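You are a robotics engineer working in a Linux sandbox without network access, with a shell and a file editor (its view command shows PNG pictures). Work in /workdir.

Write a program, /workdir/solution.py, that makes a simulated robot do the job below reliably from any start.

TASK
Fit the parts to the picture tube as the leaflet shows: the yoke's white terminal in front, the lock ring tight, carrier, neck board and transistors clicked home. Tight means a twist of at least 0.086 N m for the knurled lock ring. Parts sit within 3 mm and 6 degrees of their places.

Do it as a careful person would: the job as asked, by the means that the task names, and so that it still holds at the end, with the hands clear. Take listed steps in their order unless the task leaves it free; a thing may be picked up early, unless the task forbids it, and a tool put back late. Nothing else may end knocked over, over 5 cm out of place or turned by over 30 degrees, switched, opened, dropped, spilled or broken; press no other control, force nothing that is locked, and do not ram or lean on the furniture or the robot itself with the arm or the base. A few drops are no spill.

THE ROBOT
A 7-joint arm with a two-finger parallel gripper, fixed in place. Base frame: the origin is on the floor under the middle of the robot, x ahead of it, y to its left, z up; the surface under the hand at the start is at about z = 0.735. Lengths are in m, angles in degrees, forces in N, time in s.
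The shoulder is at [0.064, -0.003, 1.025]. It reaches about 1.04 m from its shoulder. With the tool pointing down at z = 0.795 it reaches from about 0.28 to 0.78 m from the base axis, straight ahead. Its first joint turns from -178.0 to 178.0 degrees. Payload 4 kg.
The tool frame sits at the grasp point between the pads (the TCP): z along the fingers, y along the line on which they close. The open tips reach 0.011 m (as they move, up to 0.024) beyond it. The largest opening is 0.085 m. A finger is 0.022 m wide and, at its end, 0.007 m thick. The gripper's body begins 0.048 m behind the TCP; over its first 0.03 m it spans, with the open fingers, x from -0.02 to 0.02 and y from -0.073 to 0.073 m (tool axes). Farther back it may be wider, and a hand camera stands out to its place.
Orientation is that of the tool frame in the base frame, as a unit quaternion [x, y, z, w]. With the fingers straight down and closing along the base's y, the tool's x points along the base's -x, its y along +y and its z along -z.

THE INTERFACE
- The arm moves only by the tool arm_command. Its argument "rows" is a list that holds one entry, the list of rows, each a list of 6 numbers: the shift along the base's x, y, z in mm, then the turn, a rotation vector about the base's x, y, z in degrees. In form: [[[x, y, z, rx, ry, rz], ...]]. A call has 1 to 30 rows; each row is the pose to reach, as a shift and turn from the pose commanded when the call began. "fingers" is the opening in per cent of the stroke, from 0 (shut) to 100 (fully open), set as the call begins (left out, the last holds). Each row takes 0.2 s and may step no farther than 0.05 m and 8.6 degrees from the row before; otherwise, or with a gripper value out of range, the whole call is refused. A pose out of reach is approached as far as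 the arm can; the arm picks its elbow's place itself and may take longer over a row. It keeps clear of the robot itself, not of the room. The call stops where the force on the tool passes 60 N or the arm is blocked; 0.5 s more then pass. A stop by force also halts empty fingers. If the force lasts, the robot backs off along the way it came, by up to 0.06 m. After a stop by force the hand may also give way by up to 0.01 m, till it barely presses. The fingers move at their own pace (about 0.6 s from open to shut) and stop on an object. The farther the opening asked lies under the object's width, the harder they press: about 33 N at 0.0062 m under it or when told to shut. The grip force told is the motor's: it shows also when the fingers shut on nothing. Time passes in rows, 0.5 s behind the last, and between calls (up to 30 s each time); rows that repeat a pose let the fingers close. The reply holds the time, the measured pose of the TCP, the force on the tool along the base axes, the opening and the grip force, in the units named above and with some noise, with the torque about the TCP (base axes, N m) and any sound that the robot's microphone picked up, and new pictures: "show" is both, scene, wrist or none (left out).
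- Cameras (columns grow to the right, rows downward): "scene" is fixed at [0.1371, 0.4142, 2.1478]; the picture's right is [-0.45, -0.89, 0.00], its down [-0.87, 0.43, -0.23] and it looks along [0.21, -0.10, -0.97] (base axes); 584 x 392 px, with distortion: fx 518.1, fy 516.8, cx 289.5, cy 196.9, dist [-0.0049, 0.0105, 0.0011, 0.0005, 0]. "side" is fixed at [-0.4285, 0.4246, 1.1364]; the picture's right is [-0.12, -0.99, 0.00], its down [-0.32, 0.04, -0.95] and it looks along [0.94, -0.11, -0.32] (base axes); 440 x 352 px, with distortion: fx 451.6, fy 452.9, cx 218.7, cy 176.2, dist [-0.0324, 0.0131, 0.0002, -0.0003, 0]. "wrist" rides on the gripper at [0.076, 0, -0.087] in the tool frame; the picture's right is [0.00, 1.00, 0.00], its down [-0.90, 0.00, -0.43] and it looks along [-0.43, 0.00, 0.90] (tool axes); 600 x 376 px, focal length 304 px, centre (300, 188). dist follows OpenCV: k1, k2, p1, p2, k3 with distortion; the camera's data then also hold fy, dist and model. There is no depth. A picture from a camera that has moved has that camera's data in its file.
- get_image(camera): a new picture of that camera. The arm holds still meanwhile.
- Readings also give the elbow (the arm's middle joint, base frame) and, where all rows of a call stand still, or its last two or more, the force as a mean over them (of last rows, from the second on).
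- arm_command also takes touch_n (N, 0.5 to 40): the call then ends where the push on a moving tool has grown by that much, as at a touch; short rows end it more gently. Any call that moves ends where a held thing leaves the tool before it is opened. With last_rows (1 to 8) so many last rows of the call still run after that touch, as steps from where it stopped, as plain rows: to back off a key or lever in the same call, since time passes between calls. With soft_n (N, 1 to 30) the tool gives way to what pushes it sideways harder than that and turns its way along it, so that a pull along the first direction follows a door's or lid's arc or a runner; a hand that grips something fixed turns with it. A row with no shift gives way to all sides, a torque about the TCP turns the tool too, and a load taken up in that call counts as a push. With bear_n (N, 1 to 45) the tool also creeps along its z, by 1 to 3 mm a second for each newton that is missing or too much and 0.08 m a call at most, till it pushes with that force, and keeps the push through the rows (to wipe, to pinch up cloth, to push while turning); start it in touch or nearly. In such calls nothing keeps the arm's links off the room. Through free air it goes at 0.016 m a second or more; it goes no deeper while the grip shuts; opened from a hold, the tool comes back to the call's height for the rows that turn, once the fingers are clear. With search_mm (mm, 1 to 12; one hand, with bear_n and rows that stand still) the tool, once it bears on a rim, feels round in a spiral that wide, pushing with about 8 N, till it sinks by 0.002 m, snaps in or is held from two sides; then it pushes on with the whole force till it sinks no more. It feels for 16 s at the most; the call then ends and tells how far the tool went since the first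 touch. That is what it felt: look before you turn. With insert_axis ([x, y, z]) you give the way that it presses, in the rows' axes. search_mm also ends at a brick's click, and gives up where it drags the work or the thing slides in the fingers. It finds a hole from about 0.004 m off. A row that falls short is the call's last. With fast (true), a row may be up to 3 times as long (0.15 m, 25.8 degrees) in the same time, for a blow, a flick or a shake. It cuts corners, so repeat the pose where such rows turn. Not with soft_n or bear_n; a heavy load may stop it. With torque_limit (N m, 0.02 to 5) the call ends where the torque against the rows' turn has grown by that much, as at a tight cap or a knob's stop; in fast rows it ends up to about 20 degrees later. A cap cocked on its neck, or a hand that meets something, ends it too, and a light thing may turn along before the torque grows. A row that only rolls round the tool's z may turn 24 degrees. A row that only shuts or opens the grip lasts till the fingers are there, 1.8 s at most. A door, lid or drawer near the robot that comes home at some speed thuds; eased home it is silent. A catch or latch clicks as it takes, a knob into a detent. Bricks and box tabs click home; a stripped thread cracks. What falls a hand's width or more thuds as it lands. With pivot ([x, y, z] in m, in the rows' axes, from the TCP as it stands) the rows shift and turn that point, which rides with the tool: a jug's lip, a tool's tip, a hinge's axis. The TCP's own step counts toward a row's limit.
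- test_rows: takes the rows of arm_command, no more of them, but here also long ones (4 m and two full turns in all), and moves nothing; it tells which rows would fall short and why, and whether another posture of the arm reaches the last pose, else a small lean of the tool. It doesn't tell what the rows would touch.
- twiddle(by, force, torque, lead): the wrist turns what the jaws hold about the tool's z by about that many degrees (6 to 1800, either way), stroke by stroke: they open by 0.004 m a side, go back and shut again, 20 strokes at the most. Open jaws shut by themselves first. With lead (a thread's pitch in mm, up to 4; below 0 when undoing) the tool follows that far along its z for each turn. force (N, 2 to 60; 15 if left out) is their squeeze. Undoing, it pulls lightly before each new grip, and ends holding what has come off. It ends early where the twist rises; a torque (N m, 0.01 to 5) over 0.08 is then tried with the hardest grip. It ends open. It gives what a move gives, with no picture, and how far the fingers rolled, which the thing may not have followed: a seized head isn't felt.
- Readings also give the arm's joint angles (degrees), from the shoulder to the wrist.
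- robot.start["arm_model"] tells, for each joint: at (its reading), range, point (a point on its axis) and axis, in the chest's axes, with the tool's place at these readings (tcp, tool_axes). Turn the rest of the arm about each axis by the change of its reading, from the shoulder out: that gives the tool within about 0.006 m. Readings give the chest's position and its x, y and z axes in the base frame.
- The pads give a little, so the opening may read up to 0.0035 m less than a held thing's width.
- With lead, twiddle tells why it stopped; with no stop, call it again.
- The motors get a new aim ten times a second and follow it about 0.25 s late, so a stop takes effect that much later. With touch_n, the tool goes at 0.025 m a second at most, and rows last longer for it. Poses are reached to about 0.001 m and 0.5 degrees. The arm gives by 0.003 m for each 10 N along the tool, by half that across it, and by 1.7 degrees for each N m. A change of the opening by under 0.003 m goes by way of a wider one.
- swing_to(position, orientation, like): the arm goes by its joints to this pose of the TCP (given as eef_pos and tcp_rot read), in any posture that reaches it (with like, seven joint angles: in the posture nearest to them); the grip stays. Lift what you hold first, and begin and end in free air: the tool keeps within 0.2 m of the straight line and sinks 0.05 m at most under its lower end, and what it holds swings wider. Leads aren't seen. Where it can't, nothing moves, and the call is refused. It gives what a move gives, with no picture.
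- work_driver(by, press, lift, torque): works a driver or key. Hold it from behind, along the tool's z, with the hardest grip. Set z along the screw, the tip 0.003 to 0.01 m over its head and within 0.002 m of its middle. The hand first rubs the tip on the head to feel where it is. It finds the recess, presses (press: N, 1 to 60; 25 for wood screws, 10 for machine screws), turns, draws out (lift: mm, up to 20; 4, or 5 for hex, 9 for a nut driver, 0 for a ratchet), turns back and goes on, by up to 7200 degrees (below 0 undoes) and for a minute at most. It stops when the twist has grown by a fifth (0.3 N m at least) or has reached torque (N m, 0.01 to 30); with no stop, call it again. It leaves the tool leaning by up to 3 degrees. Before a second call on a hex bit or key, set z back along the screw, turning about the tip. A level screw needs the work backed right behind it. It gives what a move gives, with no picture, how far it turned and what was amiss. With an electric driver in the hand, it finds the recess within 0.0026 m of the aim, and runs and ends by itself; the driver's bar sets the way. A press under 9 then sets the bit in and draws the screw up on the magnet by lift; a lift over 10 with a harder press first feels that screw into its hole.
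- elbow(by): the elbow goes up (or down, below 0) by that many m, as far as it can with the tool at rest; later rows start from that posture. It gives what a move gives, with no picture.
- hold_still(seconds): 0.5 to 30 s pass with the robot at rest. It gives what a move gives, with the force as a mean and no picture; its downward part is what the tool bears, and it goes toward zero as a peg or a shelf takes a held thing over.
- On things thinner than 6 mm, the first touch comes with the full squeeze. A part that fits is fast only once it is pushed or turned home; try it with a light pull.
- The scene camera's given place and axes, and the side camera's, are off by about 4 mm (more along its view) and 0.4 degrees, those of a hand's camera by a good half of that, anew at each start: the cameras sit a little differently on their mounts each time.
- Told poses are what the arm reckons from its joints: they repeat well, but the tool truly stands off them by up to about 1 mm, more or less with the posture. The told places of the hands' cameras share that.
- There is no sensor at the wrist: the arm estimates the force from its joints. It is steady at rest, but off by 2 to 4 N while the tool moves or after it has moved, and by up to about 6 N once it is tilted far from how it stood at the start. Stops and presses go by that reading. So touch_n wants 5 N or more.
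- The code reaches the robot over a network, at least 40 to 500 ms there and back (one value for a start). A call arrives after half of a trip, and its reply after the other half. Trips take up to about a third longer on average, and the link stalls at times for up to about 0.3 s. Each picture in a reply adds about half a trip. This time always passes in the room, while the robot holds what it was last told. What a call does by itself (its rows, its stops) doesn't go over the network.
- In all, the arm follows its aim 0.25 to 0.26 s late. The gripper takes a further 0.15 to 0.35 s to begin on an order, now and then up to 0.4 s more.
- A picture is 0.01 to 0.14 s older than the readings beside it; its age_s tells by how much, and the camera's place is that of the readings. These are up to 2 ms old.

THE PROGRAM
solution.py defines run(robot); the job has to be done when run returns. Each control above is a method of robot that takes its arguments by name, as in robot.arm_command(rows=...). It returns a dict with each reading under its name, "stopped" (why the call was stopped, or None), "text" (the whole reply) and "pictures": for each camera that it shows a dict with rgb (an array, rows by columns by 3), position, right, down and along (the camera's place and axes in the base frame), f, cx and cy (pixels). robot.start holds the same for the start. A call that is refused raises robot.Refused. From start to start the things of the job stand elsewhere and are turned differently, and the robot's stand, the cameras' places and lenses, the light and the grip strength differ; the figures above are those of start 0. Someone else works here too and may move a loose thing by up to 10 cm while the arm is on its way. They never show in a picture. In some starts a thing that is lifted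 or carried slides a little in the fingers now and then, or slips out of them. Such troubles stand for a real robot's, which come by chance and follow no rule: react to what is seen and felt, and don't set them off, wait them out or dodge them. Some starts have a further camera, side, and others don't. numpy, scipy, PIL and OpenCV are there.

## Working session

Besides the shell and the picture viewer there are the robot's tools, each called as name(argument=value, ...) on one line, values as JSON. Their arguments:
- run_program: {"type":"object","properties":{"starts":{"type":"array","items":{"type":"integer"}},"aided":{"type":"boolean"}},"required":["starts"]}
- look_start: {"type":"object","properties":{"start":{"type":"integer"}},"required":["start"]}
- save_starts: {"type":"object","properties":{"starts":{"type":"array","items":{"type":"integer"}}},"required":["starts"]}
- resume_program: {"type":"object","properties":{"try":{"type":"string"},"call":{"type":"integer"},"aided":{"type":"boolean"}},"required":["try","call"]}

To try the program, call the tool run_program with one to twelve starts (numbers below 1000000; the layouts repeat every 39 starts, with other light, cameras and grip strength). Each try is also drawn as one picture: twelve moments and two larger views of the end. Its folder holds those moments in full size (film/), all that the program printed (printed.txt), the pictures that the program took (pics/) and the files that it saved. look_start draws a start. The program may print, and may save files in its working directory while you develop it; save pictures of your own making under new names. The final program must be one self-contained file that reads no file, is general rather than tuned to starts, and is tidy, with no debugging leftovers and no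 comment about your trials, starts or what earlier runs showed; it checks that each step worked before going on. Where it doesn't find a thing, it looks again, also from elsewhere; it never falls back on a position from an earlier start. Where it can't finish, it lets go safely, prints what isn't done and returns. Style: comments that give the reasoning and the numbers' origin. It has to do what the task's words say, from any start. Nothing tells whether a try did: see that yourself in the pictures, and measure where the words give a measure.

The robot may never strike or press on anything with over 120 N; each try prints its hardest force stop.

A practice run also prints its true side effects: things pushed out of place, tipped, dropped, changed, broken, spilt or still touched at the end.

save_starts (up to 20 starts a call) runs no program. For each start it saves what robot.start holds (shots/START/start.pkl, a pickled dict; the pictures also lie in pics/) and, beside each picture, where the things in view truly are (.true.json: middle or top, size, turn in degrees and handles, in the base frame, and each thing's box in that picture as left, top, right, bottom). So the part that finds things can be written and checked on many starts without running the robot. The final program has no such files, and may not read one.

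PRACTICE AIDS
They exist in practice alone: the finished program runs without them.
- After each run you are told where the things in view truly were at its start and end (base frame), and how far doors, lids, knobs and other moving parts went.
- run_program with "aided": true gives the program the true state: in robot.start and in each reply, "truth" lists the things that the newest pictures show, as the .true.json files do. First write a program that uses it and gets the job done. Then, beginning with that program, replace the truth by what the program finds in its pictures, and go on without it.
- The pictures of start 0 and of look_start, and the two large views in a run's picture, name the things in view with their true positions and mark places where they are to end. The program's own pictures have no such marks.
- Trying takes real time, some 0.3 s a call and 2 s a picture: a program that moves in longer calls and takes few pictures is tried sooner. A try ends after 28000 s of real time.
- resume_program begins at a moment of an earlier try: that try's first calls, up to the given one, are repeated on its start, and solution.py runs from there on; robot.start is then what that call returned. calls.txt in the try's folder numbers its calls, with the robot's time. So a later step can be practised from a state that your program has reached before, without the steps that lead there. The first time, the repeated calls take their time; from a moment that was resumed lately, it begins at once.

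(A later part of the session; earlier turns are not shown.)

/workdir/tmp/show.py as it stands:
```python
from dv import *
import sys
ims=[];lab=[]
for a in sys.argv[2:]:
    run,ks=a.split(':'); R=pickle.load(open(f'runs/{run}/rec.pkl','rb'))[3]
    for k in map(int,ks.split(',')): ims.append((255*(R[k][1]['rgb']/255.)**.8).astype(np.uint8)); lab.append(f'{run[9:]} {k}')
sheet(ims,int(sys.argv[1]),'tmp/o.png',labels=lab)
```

resume_program(try="053_start1008", call=524, aided=true)

```text
start 1008: the program ran to its end; ended at 2061 s after 65 calls; force stops 0; side effects: none; picture: runs/057_start1008/film.png
truly, at the start (base frame, m): picture tube middle [0.5, 0.281, 0.848], turned -45.0 degrees; deflection yoke middle [0.572, 0.093, 0.769], turned -80.0 degrees; yoke clamp middle [0.814, 0.126, 0.751], turned -59.0 degrees; black magnet ring middle [0.307, 0.526, 0.765], turned -45.0 degrees; black magnet ring middle [0.292, 0.413, 0.765], turned -45.0 degrees; white spacer ring middle [0.194, 0.513, 0.765], turned -45.0 degrees; red magnet ring middle [0.406, 0.427, 0.765], turned -45.0 degrees; red magnet ring middle [0.243, 0.463, 0.765], turned -45.0 degrees; white spacer ring middle [0.356, 0.476, 0.765], turned -45.0 degrees; blue magnet ring middle [0.341, 0.363, 0.765], turned -45.0 degrees; blue magnet ring middle [0.258, 0.576, 0.765], turned -45.0 degrees; ring carrier middle [0.645, 0.048, 0.767], turned -45.0 degrees; knurled lock ring middle [0.723, 0.142, 0.751], turned -167.0 degrees; neck board middle [0.788, 0.052, 0.757], turned -45.0 degrees; red gun transistor middle [0.733, -0.002, 0.765], turned -45.0 degrees; green gun transistor middle [0.679, -0.055, 0.765], turned -45.0 degrees
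truly, at the end (base frame, m): picture tube middle [0.5, 0.281, 0.848], turned -45.0 degrees; deflection yoke middle [0.501, 0.282, 0.861], turned -47.0 degrees; yoke clamp middle [0.503, 0.279, 0.889], turned -47.0 degrees; black magnet ring middle [0.5, 0.281, 0.9], turned 133.0 degrees; black magnet ring middle [0.5, 0.281, 0.903], turned 133.0 degrees; white spacer ring middle [0.5, 0.281, 0.906], turned 133.0 degrees; red magnet ring middle [0.5, 0.282, 0.912], turned 133.0 degrees; red magnet ring middle [0.5, 0.282, 0.909], turned 134.0 degrees; white spacer ring middle [0.5, 0.281, 0.915], turned 134.0 degrees; blue magnet ring middle [0.5, 0.281, 0.918], turned 134.0 degrees; blue magnet ring middle [0.5, 0.281, 0.921], turned 134.0 degrees; ring carrier middle [0.5, 0.281, 0.915], turned 133.0 degrees; knurled lock ring middle [0.5, 0.281, 0.927], turned -4.0 degrees; neck board middle [0.5, 0.281, 0.953], turned -45.0 degrees; red gun transistor middle [0.375, 0.41, 0.767], turned 53.0 degrees; green gun transistor middle [0.497, 0.277, 0.968], turned 137.0 degrees
red transistor: it needs a new grip
red transistor: it was not found
red transistor: it was not found
ABORT setbacks
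```

```bash
cd /workdir; cut -c1-230 $(ls -d runs/* | tail -1)/log.txt | grep -v "track"
```

```text
1447.7 [('neck ', array([ -0.5,  -0.6, 953. ]), -45.0, 0), ('red g', array([-21.6,  -6.5, 968. ]), -45.0, 0), ('green', array([  4.6,  -5.5, 974. ]), -45.0, 23)]
1452.0   inspect#0 False None [0.09, 0.18] 
1452.0 == green transistor
1459.3   locate#2 2 35 [ -0.6  -5.9 961.6] y179.8 t23.3 0.55 [0.27, 0.29, 0.6, 0.05, 0.04, 0.07] ERR[-5.   0.1  2.6] y-0.5 truetilt 23
1459.3   plan c29 w12 lean 8 roll -76 inpart [ 6.3 -0.  41.3] y180.0 t15.0 1.5s
1485.0   locate#3 1 10 [  1.1  -5.8 961.7] y179.2 t20.7 0.5 [0.6, 0.32, 0.6, 0.31, 0.39, 0.15] ERR[-3.3  0.2  2.7] y-1.1 truetilt 23
1500.8   locate#4 2 6 [ -0.3  -6.1 961.2] y-179.9 t22.6 0.53 [0.58, 0.26, 0.58, 0.18, 0.38, 0.17] ERR[-4.7 -0.1  2.2] y-0.2 truetilt 23
1500.8   plan c25 w12 lean 8 roll 104 inpart [ 6.3  0.  41.3] y-0.0 t15.0 1.4s
1520.7   locate#5 1 10 [ -0.2  -5.7 961.4] y-179.4 t22.3 0.54 [0.63, 0.33, 0.64, 0.32, 0.54, 0.27] ERR[-4.7  0.3  2.4] y0.3 truetilt 23
1520.7   locate#5 3 6 [ -0.2  -6.  961.2] y179.9 t22.4 0.58 [0.62, 0.23, 0.62, 0.21, 0.34, 0.21] ERR[-4.6 -0.   2.2] y-0.4 truetilt 23
1520.7   plan c24 w12 lean 8 roll 104 inpart [ 6.3 -0.  41.3] y0.0 t15.0 1.5s
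1562.5      > heard: pop
1562.5   fetched w 12.5 J [  9  38 -39  61  16  90  92]
1570.7   in_hand#6 True change [ 1.4 -1.1 -0. ] y0.0 t0.7 [0.58, 0.6] ERR[0.7 0.9 0.2] y0.5 truetilt 2
1572.7   in_hand#7 True change [ 0.1 -0.2 -0.1] y-0.5 t0.3 [0.58, 0.56] ERR[ 1.1  1.2 -0.2] y0.1 truetilt 1
1574.6   in_hand#8 True change [ 0.1 -0.2 -0.1] y-0.4 t0.5 [0.58, 0.58] ERR[ 0.7  0.5 -0.2] y0.1 truetilt 1
1580.6      > STOP row 11: the force on the tool changed by as much as was ask w 12.0 F [-1.4, -0.6, 1.8] at [   5.6   -6.4 1000.2]
1598.0      > the tool went since the first touch: [0.0016, -0.0001, -0.0036]
1598.0      > heard: snap
1598.0      > STOP row 3: it sank and bears again, or is held from two sides;  w 12.0 F [-1.5, -0.8, -0.1] at [  6.4  -5.1 996.5]
1599.8     lag [ 0.1 -0.3 10.7] shift [  0.    0.  -11.7]
1599.8   release w 12.0 at [ 1.2  1.7 -0.2] y2.9 t1.4 F [-4.5, -3.3, 17.2]
1608.5   inspect#9 True [0. 0. 0.] y-4.2 t0.0 [0.4, 0.44] ERR[-0.3 -0.4 -0.5] y-7.5 truetilt 3
1609.9   inspect#10 True [-0.  0.  0.] y1.8 t0.0 [0.35, 0.35] ERR[ 1.2  0.7 -0.5] y-0.8 truetilt 0
1609.9 == red transistor
1609.9   plan c6 w12 lean 0 roll -79 inpart [ 0.   0.  36.3] y0.0 t0.0 0.0s
1624.4   fetched w 12.0 J [ 37  30   4  76  -2  74 -77]
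1625.4   in_hand#11 False change [0. 0. 0.] y0.0 t0.0 [0.03, 0.02] ERR[ 1.3  0.2 -0.5] y0.3 truetilt 1
1628.7      > heard: pop
1655.6      > STOP row 21: the force on the tool changed by as much as was ask w 12.0 F [-1.6, -1.1, 0.8] at [-180.7    0.7  789.7]
1655.6   release w 12.0 at [-158.7    6.6 -201.3] y98.1 t0.2 F [-1.6, -1.1, 0.8]
1658.8   set down None
1658.8 !!!! red transistor: it needs a new grip
1667.0   locate#13 2 35 [-22.8 -18.9 952.6] y-85.0 t37.6 0.1 [0.08, 0.05, 0.15, 0.08, 0.08, 0.07] ERR[157.4 -18.9 198.7] y-3.7 truetilt 0
1695.6 stock: missing ['red transistor'] 55s
1733.1   plan c4 w12 lean 0 roll -64 inpart [ 0.   0.  36.3] y0.0 t0.0 0.0s
1769.4   locate#20 1 10 [-182.4   -0.8  751.3] y48.3 t0.0 0.09 [0.12, 0.18, 0.15, 0.03, 0.05, 0.09] ERR[-2.2 -0.7 -2.7] y-50.4 truetilt 0
1769.4   locate#20 1 50 [-187.1    2.8  747.1] y67.4 t33.7 0.07 [0.12, 0.17, 0.03, 0.0, 0.05, 0.04] ERR[-6.9  2.9 -6.9] y-31.3 truetilt 0
1769.4   plan c2 w12 lean 0 roll -40 inpart [-0.  -0.  36.3] y-0.0 t0.0 0.1s
1805.7   locate#21 1 10 [ 362.4 -117.7  751.3] y5.8 t0.0 0.07 [0.16, 0.08, 0.16, 0.11, 0.12, 0.13] ERR[ 542.6 -117.6   -2.7] y87.1 truetilt 0
1805.7   locate#21 1 50 [ 360.7 -118.2  748.4] y-0.6 t1.7 0.05 [0.15, 0.0, 0.08, 0.0, 0.13, 0.09] ERR[ 540.9 -118.1   -5.6] y80.7 truetilt 0
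1805.7   plan c0 w12 lean 0 roll -47 inpart [ 0.   0.  36.3] y0.0 t0.0 0.1s
1839.6   locate#22 1 10 [362.4 -21.2 774.4] y-11.4 t104.8 0.12 [0.16, 0.09, 0.15, 0.1, 0.22, 0.11] ERR[542.6 -21.2  20.4] y69.9 truetilt 0
1839.6   locate#22 1 50 [378.9 -40.7 757.7] y-10.0 t87.4 0.11 [0.17, 0.0, 0.15, 0.01, 0.21, 0.0] ERR[559.1 -40.7   3.7] y71.4 truetilt 0
1839.6 !!!! red transistor: it was not found
1877.2   locate#24 2 35 [-21.4  -6.9 956.3] y-89.9 t20.3 0.05 [0.08, 0.05, 0.1, 0.1, 0.08, 0.06] ERR[158.8  -6.8 202.3] y-8.6 truetilt 0
1912.0   swing J [-13  30 -10  65 -15  68  52]
1913.3 stock: missing ['red transistor'] 49s
1950.9   plan c4 w12 lean 0 roll -63 inpart [ 0.   0.  36.3] y0.0 t0.0 0.0s
1987.4   locate#31 1 10 [-180.2   -1.8  751.3] y62.3 t0.0 0.1 [0.12, 0.14, 0.05, 0.04, 0.05, 0.09] ERR[-0.  -1.7 -2.7] y-36.3 truetilt 0
1987.4   locate#31 1 50 [-177.4   -5.   747.6] y33.4 t11.8 0.02 [0.12, 0.0, 0.04, 0.0, 0.04, 0.0] ERR[ 2.8 -4.9 -6.4] y-65.3 truetilt 0
1987.4   plan c4 w12 lean 0 roll 47 inpart [-0.   0.  36.3] y0.0 t0.0 0.0s
2026.9   locate#32 1 10 [ 352.1 -108.6  751.3] y91.6 t0.0 0.06 [0.15, 0.06, 0.13, 0.12, 0.03, 0.11] ERR[ 532.3 -108.5   -2.7] y-7.1 truetilt 0
2026.9   locate#32 1 50 [ 359.9 -119.4  751.4] y117.3 t80.0 0.06 [0.16, 0.0, 0.11, 0.15, 0.16, 0.1] ERR[ 540.1 -119.3   -2.6] y18.6 truetilt 0
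2026.9   plan c0 w12 lean 0 roll 44 inpart [ 0.   0.  36.3] y180.0 t0.0 0.0s
2060.8   locate#33 1 10 [371.2 -19.6 759.1] y68.3 t81.6 0.1 [0.15, 0.07, 0.1, 0.14, 0.2, 0.08] ERR[551.4 -19.5   5.1] y-30.4 truetilt 0
2060.8   locate#33 1 50 [342.4 -26.2 744.9] y82.9 t93.0 0.06 [0.09, 0.0, 0.0, 0.0, 0.16, 0.0] ERR[522.6 -26.1  -9.1] y-15.8 truetilt 0
2060.8 !!!! red transistor: it was not found
2060.8 end; real 1516
```

```bash
cd /workdir && ls && wc -l src/*.py && cat build.sh && ./py tmp/show.py 3 057_start1008:9,11,20; tail -60 runs/057_start1008/log.txt
```

```text
build.sh
cal1.py
dv.py
e1.py
e2.py
e3.py
e4.py
e5.py
e6.py
e7.py
evcen.py
evcen0.py
evloc.py
explib.py
final.py
fitlib.py
lays.py
lbad.py
lg.sh
log.txt
lx.sh
m2.py
pics
plansim.py
probe.py
py
resume.py
runs
shots
solution.py
src
src_bak_0410
src_bak_0630
src_bak_0750
src_bak_1055
start0
sub.py
t1.py
t10.py
t11.py
t12.py
t13.py
t14.py
t15.py
t16.py
t17.py
t18.py
t19.py
t2.py
t20.py
t21.py
t22.py
t23.py
t24.py
t25.py
t26.py
t27.py
t28.py
t29.py
t3.py
t30.py
t31.py
t32.py
t33.py
t4.py
t5.py
t6.py
t7.py
t8.py
t9.py
tmp
tools.py
v1.py
    84 src/10_base.py
   276 src/20_models.py
   452 src/30_vision.py
   236 src/40_arm.py
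   778 src/50_job.py
   162 src/dev.py
  1988 total
#!/bin/bash
cd /workdir
cat src/[0-9]*.py > final.py
if [ "$1" = dev ]; then cat final.py src/dev.py > solution.py; elif [ "$1" = final ]; then cp final.py solution.py; fi
python -c "import final"
1459.3   plan c29 w12 lean 8 roll -76 inpart [ 6.3 -0.  41.3] y180.0 t15.0 1.5s
1485.0   locate#3 1 10 [  1.1  -5.8 961.7] y179.2 t20.7 0.5 [0.6, 0.32, 0.6, 0.31, 0.39, 0.15] ERR[-3.3  0.2  2.7] y-1.1 truetilt 23
1500.8   locate#4 2 6 [ -0.3  -6.1 961.2] y-179.9 t22.6 0.53 [0.58, 0.26, 0.58, 0.18, 0.38, 0.17] ERR[-4.7 -0.1  2.2] y-0.2 truetilt 23
1500.8   plan c25 w12 lean 8 roll 104 inpart [ 6.3  0.  41.3] y-0.0 t15.0 1.4s
1520.7   locate#5 1 10 [ -0.2  -5.7 961.4] y-179.4 t22.3 0.54 [0.63, 0.33, 0.64, 0.32, 0.54, 0.27] ERR[-4.7  0.3  2.4] y0.3 truetilt 23
1520.7   locate#5 3 6 [ -0.2  -6.  961.2] y179.9 t22.4 0.58 [0.62, 0.23, 0.62, 0.21, 0.34, 0.21] ERR[-4.6 -0.   2.2] y-0.4 truetilt 23
1520.7   plan c24 w12 lean 8 roll 104 inpart [ 6.3 -0.  41.3] y0.0 t15.0 1.5s
1562.5      > heard: pop
1562.5   fetched w 12.5 J [  9  38 -39  61  16  90  92]
1570.7   in_hand#6 True change [ 1.4 -1.1 -0. ] y0.0 t0.7 [0.58, 0.6] ERR[0.7 0.9 0.2] y0.5 truetilt 2
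1570.7     track [ 0.1 -0.1  0. ] y-0.2 t0.0 [0.64]
1572.7   in_hand#7 True change [ 0.1 -0.2 -0.1] y-0.5 t0.3 [0.58, 0.56] ERR[ 1.1  1.2 -0.2] y0.1 truetilt 1
1572.7     track [0.  0.1 0. ] y0.0 t0.0 [0.66]
1574.6   in_hand#8 True change [ 0.1 -0.2 -0.1] y-0.4 t0.5 [0.58, 0.58] ERR[ 0.7  0.5 -0.2] y0.1 truetilt 1
1574.6     track [0.2 0.  0. ] y0.0 t0.0 [0.65]
1580.6      > STOP row 11: the force on the tool changed by as much as was ask w 12.0 F [-1.4, -0.6, 1.8] at [   5.6   -6.4 1000.2]
1598.0      > the tool went since the first touch: [0.0016, -0.0001, -0.0036]
1598.0      > heard: snap
1598.0      > STOP row 3: it sank and bears again, or is held from two sides;  w 12.0 F [-1.5, -0.8, -0.1] at [  6.4  -5.1 996.5]
1599.8     lag [ 0.1 -0.3 10.7] shift [  0.    0.  -11.7]
1599.8   release w 12.0 at [ 1.2  1.7 -0.2] y2.9 t1.4 F [-4.5, -3.3, 17.2]
1608.5     track [-0.5 -0.5  0. ] y0.1 t0.0 [0.63]
1608.5   inspect#9 True [0. 0. 0.] y-4.2 t0.0 [0.4, 0.44] ERR[-0.3 -0.4 -0.5] y-7.5 truetilt 3
1609.9     track [0.2 0.  0. ] y-0.3 t0.0 [0.57]
1609.9   inspect#10 True [-0.  0.  0.] y1.8 t0.0 [0.35, 0.35] ERR[ 1.2  0.7 -0.5] y-0.8 truetilt 0
1609.9 == red transistor
1609.9   plan c6 w12 lean 0 roll -79 inpart [ 0.   0.  36.3] y0.0 t0.0 0.0s
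1624.4   fetched w 12.0 J [ 37  30   4  76  -2  74 -77]
1625.4   in_hand#11 False change [0. 0. 0.] y0.0 t0.0 [0.03, 0.02] ERR[ 1.3  0.2 -0.5] y0.3 truetilt 1
1628.7      > heard: pop
1655.6      > STOP row 21: the force on the tool changed by as much as was ask w 12.0 F [-1.6, -1.1, 0.8] at [-180.7    0.7  789.7]
1655.6   release w 12.0 at [-158.7    6.6 -201.3] y98.1 t0.2 F [-1.6, -1.1, 0.8]
1658.8   set down None
1658.8 !!!! red transistor: it needs a new grip
1667.0   locate#13 2 35 [-22.8 -18.9 952.6] y-85.0 t37.6 0.1 [0.08, 0.05, 0.15, 0.08, 0.08, 0.07] ERR[157.4 -18.9 198.7] y-3.7 truetilt 0
1695.6 stock: missing ['red transistor'] 55s
1733.1   plan c4 w12 lean 0 roll -64 inpart [ 0.   0.  36.3] y0.0 t0.0 0.0s
1769.4   locate#20 1 10 [-182.4   -0.8  751.3] y48.3 t0.0 0.09 [0.12, 0.18, 0.15, 0.03, 0.05, 0.09] ERR[-2.2 -0.7 -2.7] y-50.4 truetilt 0
1769.4   locate#20 1 50 [-187.1    2.8  747.1] y67.4 t33.7 0.07 [0.12, 0.17, 0.03, 0.0, 0.05, 0.04] ERR[-6.9  2.9 -6.9] y-31.3 truetilt 0
1769.4   plan c2 w12 lean 0 roll -40 inpart [-0.  -0.  36.3] y-0.0 t0.0 0.1s
1805.7   locate#21 1 10 [ 362.4 -117.7  751.3] y5.8 t0.0 0.07 [0.16, 0.08, 0.16, 0.11, 0.12, 0.13] ERR[ 542.6 -117.6   -2.7] y87.1 truetilt 0
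1805.7   locate#21 1 50 [ 360.7 -118.2  748.4] y-0.6 t1.7 0.05 [0.15, 0.0, 0.08, 0.0, 0.13, 0.09] ERR[ 540.9 -118.1   -5.6] y80.7 truetilt 0
1805.7   plan c0 w12 lean 0 roll -47 inpart [ 0.   0.  36.3] y0.0 t0.0 0.1s
1839.6   locate#22 1 10 [362.4 -21.2 774.4] y-11.4 t104.8 0.12 [0.16, 0.09, 0.15, 0.1, 0.22, 0.11] ERR[542.6 -21.2  20.4] y69.9 truetilt 0
1839.6   locate#22 1 50 [378.9 -40.7 757.7] y-10.0 t87.4 0.11 [0.17, 0.0, 0.15, 0.01, 0.21, 0.0] ERR[559.1 -40.7   3.7] y71.4 truetilt 0
1839.6 !!!! red transistor: it was not found
1877.2   locate#24 2 35 [-21.4  -6.9 956.3] y-89.9 t20.3 0.05 [0.08, 0.05, 0.1, 0.1, 0.08, 0.06] ERR[158.8  -6.8 202.3] y-8.6 truetilt 0
1912.0   swing J [-13  30 -10  65 -15  68  52]
1913.3 stock: missing ['red transistor'] 49s
1950.9   plan c4 w12 lean 0 roll -63 inpart [ 0.   0.  36.3] y0.0 t0.0 0.0s
1987.4   locate#31 1 10 [-180.2   -1.8  751.3] y62.3 t0.0 0.1 [0.12, 0.14, 0.05, 0.04, 0.05, 0.09] ERR[-0.  -1.7 -2.7] y-36.3 truetilt 0
1987.4   locate#31 1 50 [-177.4   -5.   747.6] y33.4 t11.8 0.02 [0.12, 0.0, 0.04, 0.0, 0.04, 0.0] ERR[ 2.8 -4.9 -6.4] y-65.3 truetilt 0
1987.4   plan c4 w12 lean 0 roll 47 inpart [-0.   0.  36.3] y0.0 t0.0 0.0s
2026.9   locate#32 1 10 [ 352.1 -108.6  751.3] y91.6 t0.0 0.06 [0.15, 0.06, 0.13, 0.12, 0.03, 0.11] ERR[ 532.3 -108.5   -2.7] y-7.1 truetilt 0
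2026.9   locate#32 1 50 [ 359.9 -119.4  751.4] y117.3 t80.0 0.06 [0.16, 0.0, 0.11, 0.15, 0.16, 0.1] ERR[ 540.1 -119.3   -2.6] y18.6 truetilt 0
2026.9   plan c0 w12 lean 0 roll 44 inpart [ 0.   0.  36.3] y180.0 t0.0 0.0s
2060.8   locate#33 1 10 [371.2 -19.6 759.1] y68.3 t81.6 0.1 [0.15, 0.07, 0.1, 0.14, 0.2, 0.08] ERR[551.4 -19.5   5.1] y-30.4 truetilt 0
2060.8   locate#33 1 50 [342.4 -26.2 744.9] y82.9 t93.0 0.06 [0.09, 0.0, 0.0, 0.0, 0.16, 0.0] ERR[522.6 -26.1  -9.1] y-15.8 truetilt 0
2060.8 !!!! red transistor: it was not found
2060.8 end; real 1516
```

```bash
cd /workdir && cat src/50_job.py
```

```text
# --------------------------------------------------------------------------------------------- job

HIGH = 1030  # at this height of the TCP a held part clears the finished tube (981) by 13 or more
ALOFT = 802  # from this height on a thing is over all loose parts, of which the yoke is the tallest (792)
SPARE = 12  # how much wider than a part the fingers open round it
LOST = 7  # fingers this much closer than a part's width have lost it: twice what the pads give
HOME = 11  # the arm gives, so aiming this far past a part's seat pushes it home with some 15 N
FLAT = [3, 3, 0.01, 0.01, 0.01, 3]  # the spread of a thing that stands on a known level
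# Spots in the tube's frame for the camera to look straight down on.  From 380 up it takes in 750 x 290
# clear of the fingers, so the first three cover the mat; the others see round the tube and behind it.
MAT_SPOTS = (-270, -90), (260, -170), (300, -20)
TUBE_SPOTS = (130, 20), (0, -130), (-130, 20)

Plan = namedtuple("Plan", "cost tool width cover direct")


class Job:
    def __init__(self, robot):
        self.robot, self.arm, self.parts = robot, Arm(robot), leaflet()
        self.mat = self.tube = self.leaflet = None
        self.places = {}  # where each part was last seen, unless it is held or fitted
        self.homes = {}  # where the parts with a holder were laid out
        self.strays = set()  # parts that were dropped or moved, and may lie anyhow
        self.shunned = []  # poses of the tool at which a grip has failed
        self.fitted = []
        # The held part's pose in the tool's frame, now and when it was gripped, and the grip's width.
        self.held = self.gripped = self.width = None

    # ---- what is where

    def over(self, x, y, z, heading=90, lean=0):
        """A pose of the tool in the tube's frame."""
        return self.tube @ pose((x, y, z), (0, 0, heading)) @ pose(turn=(0, -lean, 0)) @ DOWN

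    def seat(self, part):
        """Where the part belongs."""
        return self.tube @ pose(part.seat)

    def rest(self, part):
        """Where the part is let go: its seat, or the start of its thread."""
        return raised(self.seat(part), part.thread)

    def tilts(self, part):
        """The tilts to look for a part at from afar.  As laid out it is at most propped up on the mat's edge."""
        return part.tilts if part in self.strays else [] if part.holder else part.tilts[:1]

    def grounds(self, part, place, reach):
        """The levels that the part can lie on within reach of a place, lowest first."""
        spot = moved(place, part.shape.middle)
        if spot[2] > NECK_TOP:
            return [BOARD_TOP, SOCKET_TOP]
        near = {BENCH: outside(MAT_SHAPE, self.mat, spot) > -reach - part.shape.size, MAT: True,
                PEG_BOARD: part.holder, RIM: outside(TUBE, self.tube, spot) < part.shape.size / 2}
        return [level for level in near if near[level]]

    def note(self, part, place):
        """Notes where a loose part is, and with it where its holder is."""
        self.places[part] = place
        if part.holder and part not in self.strays and as_laid_out(part, place):
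            self.homes[part] = place

    def scenery(self):
        """The tube and what is on it, as (shape, place) pairs."""
        return [(TUBE, self.tube)] + [(part.shape, self.seat(part)) for part in self.fitted]

    def obstacles(self, part):
        """What the hand must keep off while it handles this part, each with a margin for how well it is known."""
        return ([(TUBE, self.tube, 1.5), (FUNNEL, self.tube, 2), (LEAFLET, self.leaflet @ pose(turn=(-30, 0, 0)), 5),
                 (MAT_SHAPE, self.mat, 0.7), (TABLE, self.mat, 0.7)]
                + [(other.shape, self.seat(other), 0.7) for other in self.fitted]
                + [(other.holder, home, 0.7) for other, home in self.homes.items()]
                + [(other.shape, place, 3.5) for other, place in self.places.items() if other is not part])

    def clear(self, tool, openings, part):
        """Whether the hand can come down to this pose at each of these openings."""
        points = moved(tool, np.concatenate([hand_points(opening) for opening in openings]))
        return all(shape.gap(moved(inv(place), points)).min() >= margin
                   for shape, place, margin in self.obstacles(part))

    def entry(self, part):
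        """The height under which the part's foot is round the neck or in its socket."""
        return part.seat[2] + 6 if part.seat[2] > NECK_TOP else NECK_TOP

    def threaded(self, part, place):
        """Whether the part is on its way down to its seat, or on it.  A plug that leans is not in its socket."""
        off, leans = moved(inv(self.seat(part)), place[:3, 3]), part.angular and tilt_of(place) > 10
        return norm(off[:2]) < 6 and off[2] > -6 and place[2, 3] < self.entry(part) and not leans

    def unlatched(self):
        """Whether the catch of a fitted part has let go."""
        return self.arm.catches < sum(part.clicks for part in self.fitted)

    # ---- looking

    def travel(self, goal, **options):
        """Goes straight to a pose close by; to any other up, across above everything, and down."""
        arm = self.arm
        far = norm((goal - arm.aim)[:2, 3]) > 25 or norm(turn_of(goal @ inv(arm.aim))) > 25
        # Past a lean of 25 the camera or a finger hangs lower than a held part, by 1 mm a degree at most.
        height = HIGH + max(lean_of(arm.aim) - 25, lean_of(goal) - 25, 0)
        if not (far and arm.wound_up):
            with suppress(OutOfReach):
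                return arm.move(*[at_least(tool, height) for tool in (arm.aim, goal) if far], goal, **options)
        # The arm's posture is in the way.  A swing gives it a fresh one, but may sink by 50 as it goes.
        with suppress(OutOfReach):
            arm.move(at_least(arm.aim, height + 50))
        arm.swing(within_reach(at_least(goal, height + 50)))
        arm.move(goal, **options)

    def overlook(self, spot, roll):
        """The lowest pose over a spot, 70 or more above it and fingers down, in which the hand has 20 to spare."""
        tools = (within_reach(join((*spot[:2], z), (0, 0, 0), roll)) for z in np.arange(spot[2] + 70, HIGH + 100, 20))
        return next(tool for tool in tools if tool[2, 3] > HIGH or self.clear(raised(tool, -20), [70, 85], None))

    def look_from(self, tool, **options):
        """The wrist camera's view with the tool at this pose."""
        self.travel(tool, look=True, **options)
        return self.arm.view()

    def begin(self):
        """Finds mat and tube, calibrates the wrist camera on the tube and looks the parts over."""
        arm, scene = self.arm, self.robot.start["pictures"]["scene"]
        arm.move(at_least(arm.aim, 1050), opening=85)
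        asides = [40, -80]
        while not (views := self.find_tube(scene)):
            if not asides:
                raise Setback("the tube was not found")
            arm.move(spin(asides.pop(0)) @ arm.aim)  # the arm may have stood in the overhead camera's way
            scene = self.robot.get_image(camera="scene")["pictures"]["scene"]
        overhead = self.look_down(MAT_SPOTS)
        spread = [20, 20, 0.01, 0.01, 0.01, 2]  # the overhead camera's error, 1.4 m away
        self.mat = fit(overhead, MAT_SHAPE, self.mat, spread, self.scenery(), (25, 20, 12, 6, 3, 2))
        self.leaflet = find_leaflet(views + overhead, self.mat)
        self.take_stock(overhead)

    def find_tube(self, scene):
        """Goes over the mat that the overhead picture shows; gives the views of the tube if they all agree on it."""
        arm = self.arm
        self.mat, contrast = find_mat(scene)
        if contrast < 0.1:  # the mat in plain view gives twice that or more
            return None
        self.tube = self.mat @ pose((0, 55, 0))  # a first guess: the middle of the mat's far part
        arm.swing(within_reach(self.over(0, 0, 1070)))
        arm.lens = Lens()
        views = [arm.view()]
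        # The strip in front of the tube gives the mat's colour in this light.
        bare = moved(self.mat, grid(steps(120, 10), np.arange(-150, -60, 10), [MAT]))
        arm.lens.mat_colour = np.median(lookup(views[0].rgb, views[0].pixels(bare)), 0)
        if not self.spot_tube(views[0]):
            return None
        for tool in [self.over(0, 0, 1000, heading) for heading in (0, 90, 180)] + [self.over(0, -70, 1010)]:
            arm.move(tool, look=True)
            views.append(arm.view())
        self.tube = calibrate(views, self.tube)
        # The camera's told place is off by a few mm, so 15 means a wrong fit.
        return views if merit(views, TUBE, self.tube) > 0.45 and norm(arm.lens.offset[:3, 3]) < 15 else None

    def spot_tube(self, view):
        """Looks for the tube within 120 and 30 degrees of where it is thought to be; tells whether it is there."""
        seeds, others = [self.tube @ spin(yaw) for yaw in steps(30, 3)], self.scenery()[1:]
        starts = scan([view], TUBE, seeds, grid(steps(120, 4), steps(120, 4), [0]), 4, others)
        # Height and tilt are left free to judge it by, as the camera may not be calibrated yet.
        place, score = best_fit([view], TUBE, starts[:3], [3, 3, 5, 1, 1, 3], others)
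        if score > 0.3:
            upright = pose(moved(place, TUBE.middle) * [1, 1, 0], (0, 0, yaw_of(place)))
            self.tube = fit([view], TUBE, upright, FLAT, others)
        return score > 0.3

    def track(self, view, others=()):
        """Keeps up with the tube, which stands loose.  Once the board is on, it is the nearer landmark."""
        board = next((part for part in self.fitted if part.shape is BOARD), None)
        shape, place = (BOARD, self.seat(board)) if board else (TUBE, self.tube)
        others = [thing for thing in [*self.scenery(), *others] if thing[0] is not shape]
        found, score = best_fit([view], shape, [place], FLAT, others)
        if score < LIKELY:
            for heading in (90, 0, 180):
                if self.spot_tube(self.look_from(self.over(0, -40, 1070, heading))):
                    raise Setback("the tube has been moved")
            raise Setback("the tube was not found")
        # One view, with a part in the way, can be 1.5 off.  The calibration is better, so it takes more to overrule it.
        shifted = norm((found - place)[:2, 3]) > 2 or abs(yaw_of(inv(place) @ found)) > 1.5
        if board or shifted and score > merit([view], shape, place, others) + 0.15:
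            self.tube = found @ inv(place) @ self.tube

    def look_down(self, spots):
        """Views straight down on the spots.  The camera looks 25.5 degrees inward, which this lean undoes."""
        tools = [within_reach(self.over(x, y - 31, HIGH, 90, 25.5)) for x, y in spots]
        return [self.look_from(tool, opening=85) for tool in tools if norm(to_wrist(tool)[:2]) > 100]

    def on_bench(self, spots, margin=5):
        """Which spots are on or near the mat, this far off the tube, and off the leaflet with its drawings of parts."""
        along, across, _ = np.moveaxis(moved(inv(self.mat), spots), -1, 0)
        beside, behind, _ = np.moveaxis(moved(inv(self.leaflet), spots), -1, 0)
        off_leaflet = (behind < -12) | (behind < 150) & (np.abs(beside) > 220 + behind / 2)
        return (np.abs(along) < 600) & (across > -190) & off_leaflet & (outside(TUBE, self.tube, spots) > margin)

    def find(self, views, part, guess, reach, tilts):
        """The loose part's place near a guess, and the merit of that."""
        return locate(views, part, guess, reach, tilts, self.grounds(part, guess, reach), self.scenery())

    def census(self, views, parts, possible, least=LIKELY):
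        """Gives a place for each of the parts that the views show at a possible spot."""
        leads, finds = [], []
        for part, view in product({part.shape: part for part in parts}.values(), views):
            eyes = [(0, -99, 380)] + [(0, -99, -380)] * (180 in self.tilts(part))
            for colours in {frozenset(part.shape.patches(np.array(eye))[1]) for eye in eyes}:
                spots = sightings(view, part, colours, possible)[:7]
                leads += [(rank, part, view, spot) for rank, spot in enumerate(spots)]
        # One ring-shaped part can pass for another up to a merit of 0.65, and more easily if it may be tilted.
        # So all that stand upright claim their spots first, and only the rest is looked for at a tilt.
        for tilted, enough in ((False, 0.7), (True, 0.42)):
            for _, part, view, spot in sorted(leads, key=itemgetter(0)):
                places, spots = share_out(finds, parts, enough)
                if any(norm((spot - other)[:2]) < 25 for other in spots) \
                        or all(twin in places for twin in parts if twin.shape is part.shape):
                    continue
                guess = pose(spot, turn_of(self.mat)) @ pose(-part.shape.middle)
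                place, score = self.find([view], part, guess, 30, self.tilts(part) if tilted else [])
                if score > least:
                    middle = moved(place, [part.shape.middle])
                    if (possible(middle) & view.shows(middle)).all():
                        finds.append((score, part.shape, place))
        return share_out(finds, parts, least)[0]

    def take_stock(self, views):
        """Notes where the loose parts are."""
        self.places = {}
        for part, place in self.census(views, self.parts[len(self.fitted):], self.on_bench).items():
            self.note(part, place)

    def leads(self, part):
        """Places to try for a part: where it was, where it is in a new look round, then anything like it anywhere."""
        if part in self.places:
            yield self.places[part]
        self.strays.add(part)
        if part.seat[2] > NECK_TOP:  # a transistor can fall on the board
            views = [self.look_from(self.over(0, 0, HIGH - 10, heading), opening=70) for heading in (30, 90)]
            guess = raised(self.tube, SOCKET_TOP) @ pose(-part.shape.middle)
            place, score = self.find(views, part, guess, 35, part.tilts)
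            if score > LIKELY:
                yield place
        views = self.look_down(MAT_SPOTS)
        self.take_stock(views)
        taken = [moved(place, other.shape.middle) for other, place in self.places.items()]
        if part in self.places:
            yield self.places[part]
        views += self.look_down(TUBE_SPOTS)

        def possible(spots):
            """A part can also lodge between the glass and the cradle's rim, the outer 20 of the tube's outline."""
            untried = np.all([norm((spots - spot)[..., :2], axis=-1) > 25 for spot in taken], 0)
            return self.on_bench(spots, -25) & untried

        for _ in range(4):
            for place in self.census(views, [part], possible, LIKELY / 2).values():
                taken.append(moved(place, part.shape.middle))
                yield place

    def another_view(self, views, spot):
< truncated lines 260-477 >
...[:k + 1]) for k, cost in enumerate(costs) if k > 5]
        path = min(options, key=itemgetter(0))[1]
        back = pose((0, 0, -fingertip(0)))
        tools = [within_reach(join(middle, (0, 0, 0), roll)) @ back for roll in (0, 45, -45, 90, -90)]
        for rise, tool in product(range(0, 30, 3), tools):
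            if all(self.clear(raised(pose(shift) @ tool, rise), [0], part) for shift in path[::-3]):
                self.travel(raised(tool, 60), opening=0)
                arm.settle(raised(tool, 60))
                arm.feel((0, 0, BENCH - middle[2] - 60), 6)
                # The arm gives by 1.5 for a push of 5 N.
                arm.send([pose(shift - [0, 0, 1.5]) @ arm.aim for shift in path], touch_n=15)
                self.places[part] = pose((arm.tool - tool)[:3, 3] * [1, 1, 0]) @ place
                arm.move(raised(arm.tool, 40), step=10)
                return True
        return False

    def fetch(self, part):
        """Finds the part, grips it and checks by the fingers' opening that they have it."""
        arm = self.arm
        plan = next(filter(None, (self.close_in(part, place) for place in self.leads(part))), None)
        if not plan:
            raise Setback("it was not found")
        tool, self.width, place = plan.tool, plan.width, self.places.pop(part)
        above = self.hover(part, place, tool)
        if not reachable(above):
            above = raised(tool, 20)
        self.travel(above, opening=self.width + SPARE)
        arm.settle(above)
        # A ring that lies flat is only caught with the fingertips bearing on the ground; 2.3 lower makes that 4 N.
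        touched = arm.feel((tool - above)[:3, 3] - [0, 0, 2.3 * (plan.cover < 3)], 8)
        if not touched or arm.tool[2, 3] < tool[2, 3] + 2:
            if self.threaded(part, place):
                arm.ease_shut(self.width)
            arm.set_fingers(0)
        # The pads give by up to 3.5.  Fingers that met something on their way down are still open.
        if not -5.5 < arm.opening - self.width < 2.5:
            self.shunned.append(tool)
            self.release(part)
            raise Setback("the fingers did not close on it")
        # The pads centre the part between them, so only the tool's other two misses stay in the grip.
        self.held = self.gripped = inv(tool @ pose(moved(inv(tool), arm.tool[:3, 3]) * [1, 0, 1])) @ place
        if not self.threaded(part, place):
            arm.move(raised(arm.aim, 45 if place[2, 3] > ALOFT else 20), step=5)  # clear of the sockets or the holder

    def release(self, part):
        """Opens the fingers and draws them up.  Between two transistors there is only room for a crack."""
        arm = self.arm
        cramped = self.held is not None and part.angular \
            and not self.clear(raised(arm.tool, 3), [self.width + SPARE], part)
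        arm.set_fingers(self.width + (1.5 if cramped else SPARE - 2))
        self.held = None
        arm.move(at_least(arm.aim, arm.tool[2, 3] + 25), step=10)

    def set_down(self, part):
        """Leaves the held part where it can be gripped anew."""
        arm = self.arm
        for target, period in self.resting_places(part):
            if (tool := self.landing(part, self.held, self.width, raised(target, 0.5), period)) is None:
                continue
            self.in_hand(self.look_from(raised(tool, 50)), part)
            if (tool := self.landing(part, self.held, self.width, raised(target, 0.5), period)) is None:
                continue
            self.travel(raised(tool, 50))
            arm.settle(raised(tool, 50))
            arm.feel((0, 0, -51.5), 8)
            left = arm.tool @ self.held
            self.places[part] = raised(left, target[2, 3] - left[2, 3])
            return self.release(part)
        # Nothing suits this grip, so the part is laid down as it hangs.
        self.travel(join(self.free_spots(part)[0] + [0, 0, 110], (0, 0, 0), 0))
        arm.feel((0, 0, -110), 8)
        self.release(part)

    def line_up(self, part):
        """Brings the held part over its seat; gives the pose to go down to, or None if this grip will not do."""
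        arm, settled = self.arm, False
        for look in range(4):
            tool = self.landing(part, self.held, self.width, self.rest(part), part.period)
            if tool is None:
                return None
            if self.threaded(part, arm.tool @ self.held):
                above = raised(tool, arm.aim[2, 3] - tool[2, 3])
            elif lean_of(inv(self.held)) > 27 and not part.angular:
                return None  # the camera would see too little of it to thread it on
            else:
                # 12 over the entry leaves room for the part to have slid down in the fingers.
                above = raised(tool, self.entry(part) + 12 - (tool @ self.held)[2, 3])
            settled = look and norm((above - arm.tool)[:3, 3]) < 2 and norm(turn_of(above @ inv(arm.tool))) < 3
            self.travel(above, look=not settled)
            if settled or look == 3:
                arm.settle(above)
                return tool
            view = arm.view()
            if not self.in_hand(view, part):
                return None
            self.track(view, [(part.shape, view.tool @ self.held)])

    def push_home(self, part, tool, search):
        """Lowers the held part till the tool is at this pose; tells whether it got there, with any click due."""
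        arm, catches = self.arm, self.arm.catches

        def held_up():
            return arm.catches <= catches and arm.tool[2, 3] > tool[2, 3] + 2.5

        # A click takes up to 10 N, for which the arm gives by 4.
        stuck = arm.feel((0, 0, tool[2, 3] - arm.tool[2, 3] - 4 * part.clicks), 10) and held_up()
        if arm.opening < self.width - LOST:
            raise Setback("it slipped out")
        if stuck and search:
            arm.search()
            stuck = held_up()
        if stuck or not part.clicks:
            return not stuck
        # A catch clicks 2 short of home, and friction can hold the part there.
        arm.feel((0, 0, tool[2, 3] - HOME - arm.aim[2, 3]), 20)
        return arm.catches > catches

    def deliver(self, part):
        """Takes the held part to its seat and lets go of it there."""
        arm = self.arm
        for attempt in range(4):
            tool = self.line_up(part)
            if tool is None:
                break
            if self.push_home(part, tool, search=attempt or part.clicks):
                if part.marked:
                    self.square_up(part)
                return self.release(part)
            arm.move(raised(arm.tool, 8), step=4)
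        if self.threaded(part, arm.tool @ self.held):
            arm.feel((0, 0, self.entry(part) + 12 - (arm.tool @ self.held)[2, 3]), 10)
        self.set_down(part)
        raise Setback("it needs a new grip")

    def square_up(self, part):
        """Turns the held part about the neck, if it has turned in the fingers on its way down."""
        view = self.arm.view()
        self.in_hand(view, part)
        seat = self.seat(part)
        off = wrap(yaw_of(inv(seat) @ view.tool @ self.held), part.period)
        goal = seat @ spin(-off) @ inv(seat) @ self.arm.aim
        if abs(off) > 1.5 and reachable(goal):
            self.arm.move(goal)

    def descend(self, tool, by):
        """Brings the open fingers straight down round a part on the neck."""
        self.travel(raised(tool, by), opening=self.width + SPARE)
        self.arm.settle(raised(tool, by))
        self.arm.feel((0, 0, -by), 8)

    def round_ring(self, part, height, roll):
        """The tool's pose with the pads round the lock ring, this high over its seat, and 4 above the rings."""
        return join(self.seat(part)[:3, 3] + [0, 0, height + 4 + fingertip(self.width)], (0, 0, 0), roll)

    def screw(self, part, way):
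        """Works the lock ring down (1) or up (-1); tells whether it came tight at the end of its thread.

        Tight is 0.2 N m, twice what is asked, in the first degrees of a stroke.  The hand drifts off the ring in
        a long twiddle, so for each half turn (1 mm of thread) it is set back to where joint 7 has room for one.
        """
        arm, height, tight = self.arm, self.places[part][2, 3] - part.seat[2], False
        self.descend(self.round_ring(part, height, 90 * way), 35)
        for _ in range(12):
            tool = self.round_ring(part, np.clip(height, 0, part.thread), 90 * way)
            arm.move(tool)
            arm.settle(tool)
            arm.ease_shut(self.width)
            if self.unlatched():
                break
            turned, stopped = arm.twist(180 * way, 0.2 if way > 0 else 0.5)
            height -= way * turned / 180
            # A stroke ends with the fingers open round the ring, unless they missed it or it has come off.
            on_ring, fast = arm.opening > self.width + 6, stopped and turned < 15
            tight = on_ring and fast and height < 1.5
            if fast or not on_ring or height > part.thread + 0.5:
                break
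        self.release(part)
        arm.move(raised(arm.aim, 60))
        return tight

    def relatch(self, part):
        """A loose carrier follows the lock ring, rings and all; so by that it is turned back, then pressed home."""
        arm, seat, height = self.arm, self.seat(part), self.places[part][2, 3] - part.seat[2]
        for _ in range(5):
            # Going back the way it came (clockwise, up to 160) also undoes its drag on the clamp below.
            back = (20 - self.tabs_off(self.fitted[-1], 90, (part.shape, self.places[part]))) % 180 - 20
            if abs(back) < 3:
                break
            self.descend(self.round_ring(part, height, -back / 2), 35)
            arm.set_fingers(0)
            arm.move(seat @ spin(back) @ inv(seat) @ arm.aim)
            self.release(part)
        # The push has to go through the rings, whose tabs stand out 6 round the lock ring.
        above = self.over(0, 0, part.seat[2] + fingertip(self.width + 4) + 30, 0)
        self.travel(above, opening=self.width + 4)
        arm.settle(above)
        arm.feel((0, 0, -30 - HOME), 20)
        self.release(part)

    def tighten(self, part):
        """Screws the lock ring home; tells whether it is tight there.  If not, it is run back up for a new start."""
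        self.width = part.grips[0].width
        for _ in range(5):
            self.inspect(part, part.thread)
            if part not in self.places or self.places[part][2, 3] > self.rest(part)[2, 3] + 2.5:
                return False
            if self.unlatched():
                self.relatch(part)
            tight = self.screw(part, 1)
            if self.unlatched():
                continue
            if self.inspect(part) and tight:
                return True
            if part in self.places:
                self.screw(part, -1)
        return False

    def tabs_off(self, ring, half, cover):
        """How far the last fitted ring is turned, by half at most, as seen from three sides past what covers it."""
        seat = self.seat(ring)
        views = [self.look_from(self.over(0, 0, NECK_TOP + 36, heading), opening=70) for heading in (0, 45, 90)]
        return yaw_of(inv(seat) @ best_turn(views, ring, seat, half, [*self.scenery()[:-1], cover])[0])

    def straighten(self, ring, twin):
        """A magnet ring that lands askew on another may have knocked that askew too; then both are turned as one."""
        arm, seat = self.arm, self.seat(ring)
        off = self.tabs_off(ring, 30, (twin.shape, self.places[twin]))
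        if abs(off) > 3:
            self.width, back = ring.grips[0].width, seat @ spin(-off) @ inv(seat)
            self.descend(seat @ spin(off) @ hold(ring.grips[0], 0, ring.tips[-1], 0), 50)
            arm.ease_shut(self.width)
            arm.move(back @ arm.aim)
            self.release(twin)
            self.places[twin] = back @ self.places[twin]

    def recover(self, part):
        """Frees the hand after a setback, unless it still holds the part; tells whether the part fell into place."""
        arm, on_twin = self.arm, self.fitted and self.fitted[-1].shape is part.shape
        if self.held is not None and arm.opening < self.width - LOST:
            self.held = None
            self.release(part)
        if on_twin and part in self.places and self.threaded(part, self.places[part]):
            self.straighten(self.fitted[-1], part)
        if self.held is not None or part in self.places or norm((arm.tool - self.seat(part))[:2, 3]) > 60:
            return False
        # On the tube a ring can't be told from its twin, and what is bare there can score up to 0.3 for other parts.
        if on_twin:
            self.take_stock(self.look_down(MAT_SPOTS + TUBE_SPOTS))
        return part not in self.places and self.inspect(part, part.thread, 0.3) and not (part.clicks or part.thread)

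    def install(self, part):
        """Fits a part and sees that it sits right; after a setback it finds out where the part is and goes on."""
        for attempt in range(10):  # righting a fallen part alone can take four grips
            try:
                if attempt and self.recover(part):
                    break
                if self.held is None:
                    self.fetch(part)
                self.deliver(part)
                if self.tighten(part) if part.thread else self.inspect(part):
                    break
                raise Setback("it does not sit right")
            except Setback as setback:
                print(f"{part.name}: {setback}")
                self.strays.add(part)
        else:
            raise Setback("ten attempts failed")
        del self.places[part]
        self.fitted.append(part)

    def secure(self):
        """If a catch has let go since it took, fits the transistors anew, which pushes the board home as well."""
        for part in self.parts[-len(SOCKETS):]:
            if self.unlatched():
                self.fitted.remove(part)
                self.parts = [*self.fitted, part]
                self.inspect(part)
                self.install(part)
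        if self.unlatched():
            print("Not done: a catch has let go and does not take again")

    def leave(self):
        """Puts down whatever is held and takes the hand well above the tube and toward the robot."""
        if self.held is not None:
            self.set_down(self.parts[len(self.fitted)])
        if self.tube is not None:
            self.travel(self.over(0, -130, 1060))


def run(robot):
    job = Job(robot)
    try:
        job.begin()
        for part in job.parts:
            job.install(part)
        job.secure()
    except Exception as trouble:  # whatever it was, the hand still has to let go and get clear
        print(f"Stopped: {trouble}. Not done:", ", ".join(part.name for part in job.parts[len(job.fitted):]))
    try:
        job.leave()
    except Setback as setback:
        print(f"The hand is not clear: {setback}")
```

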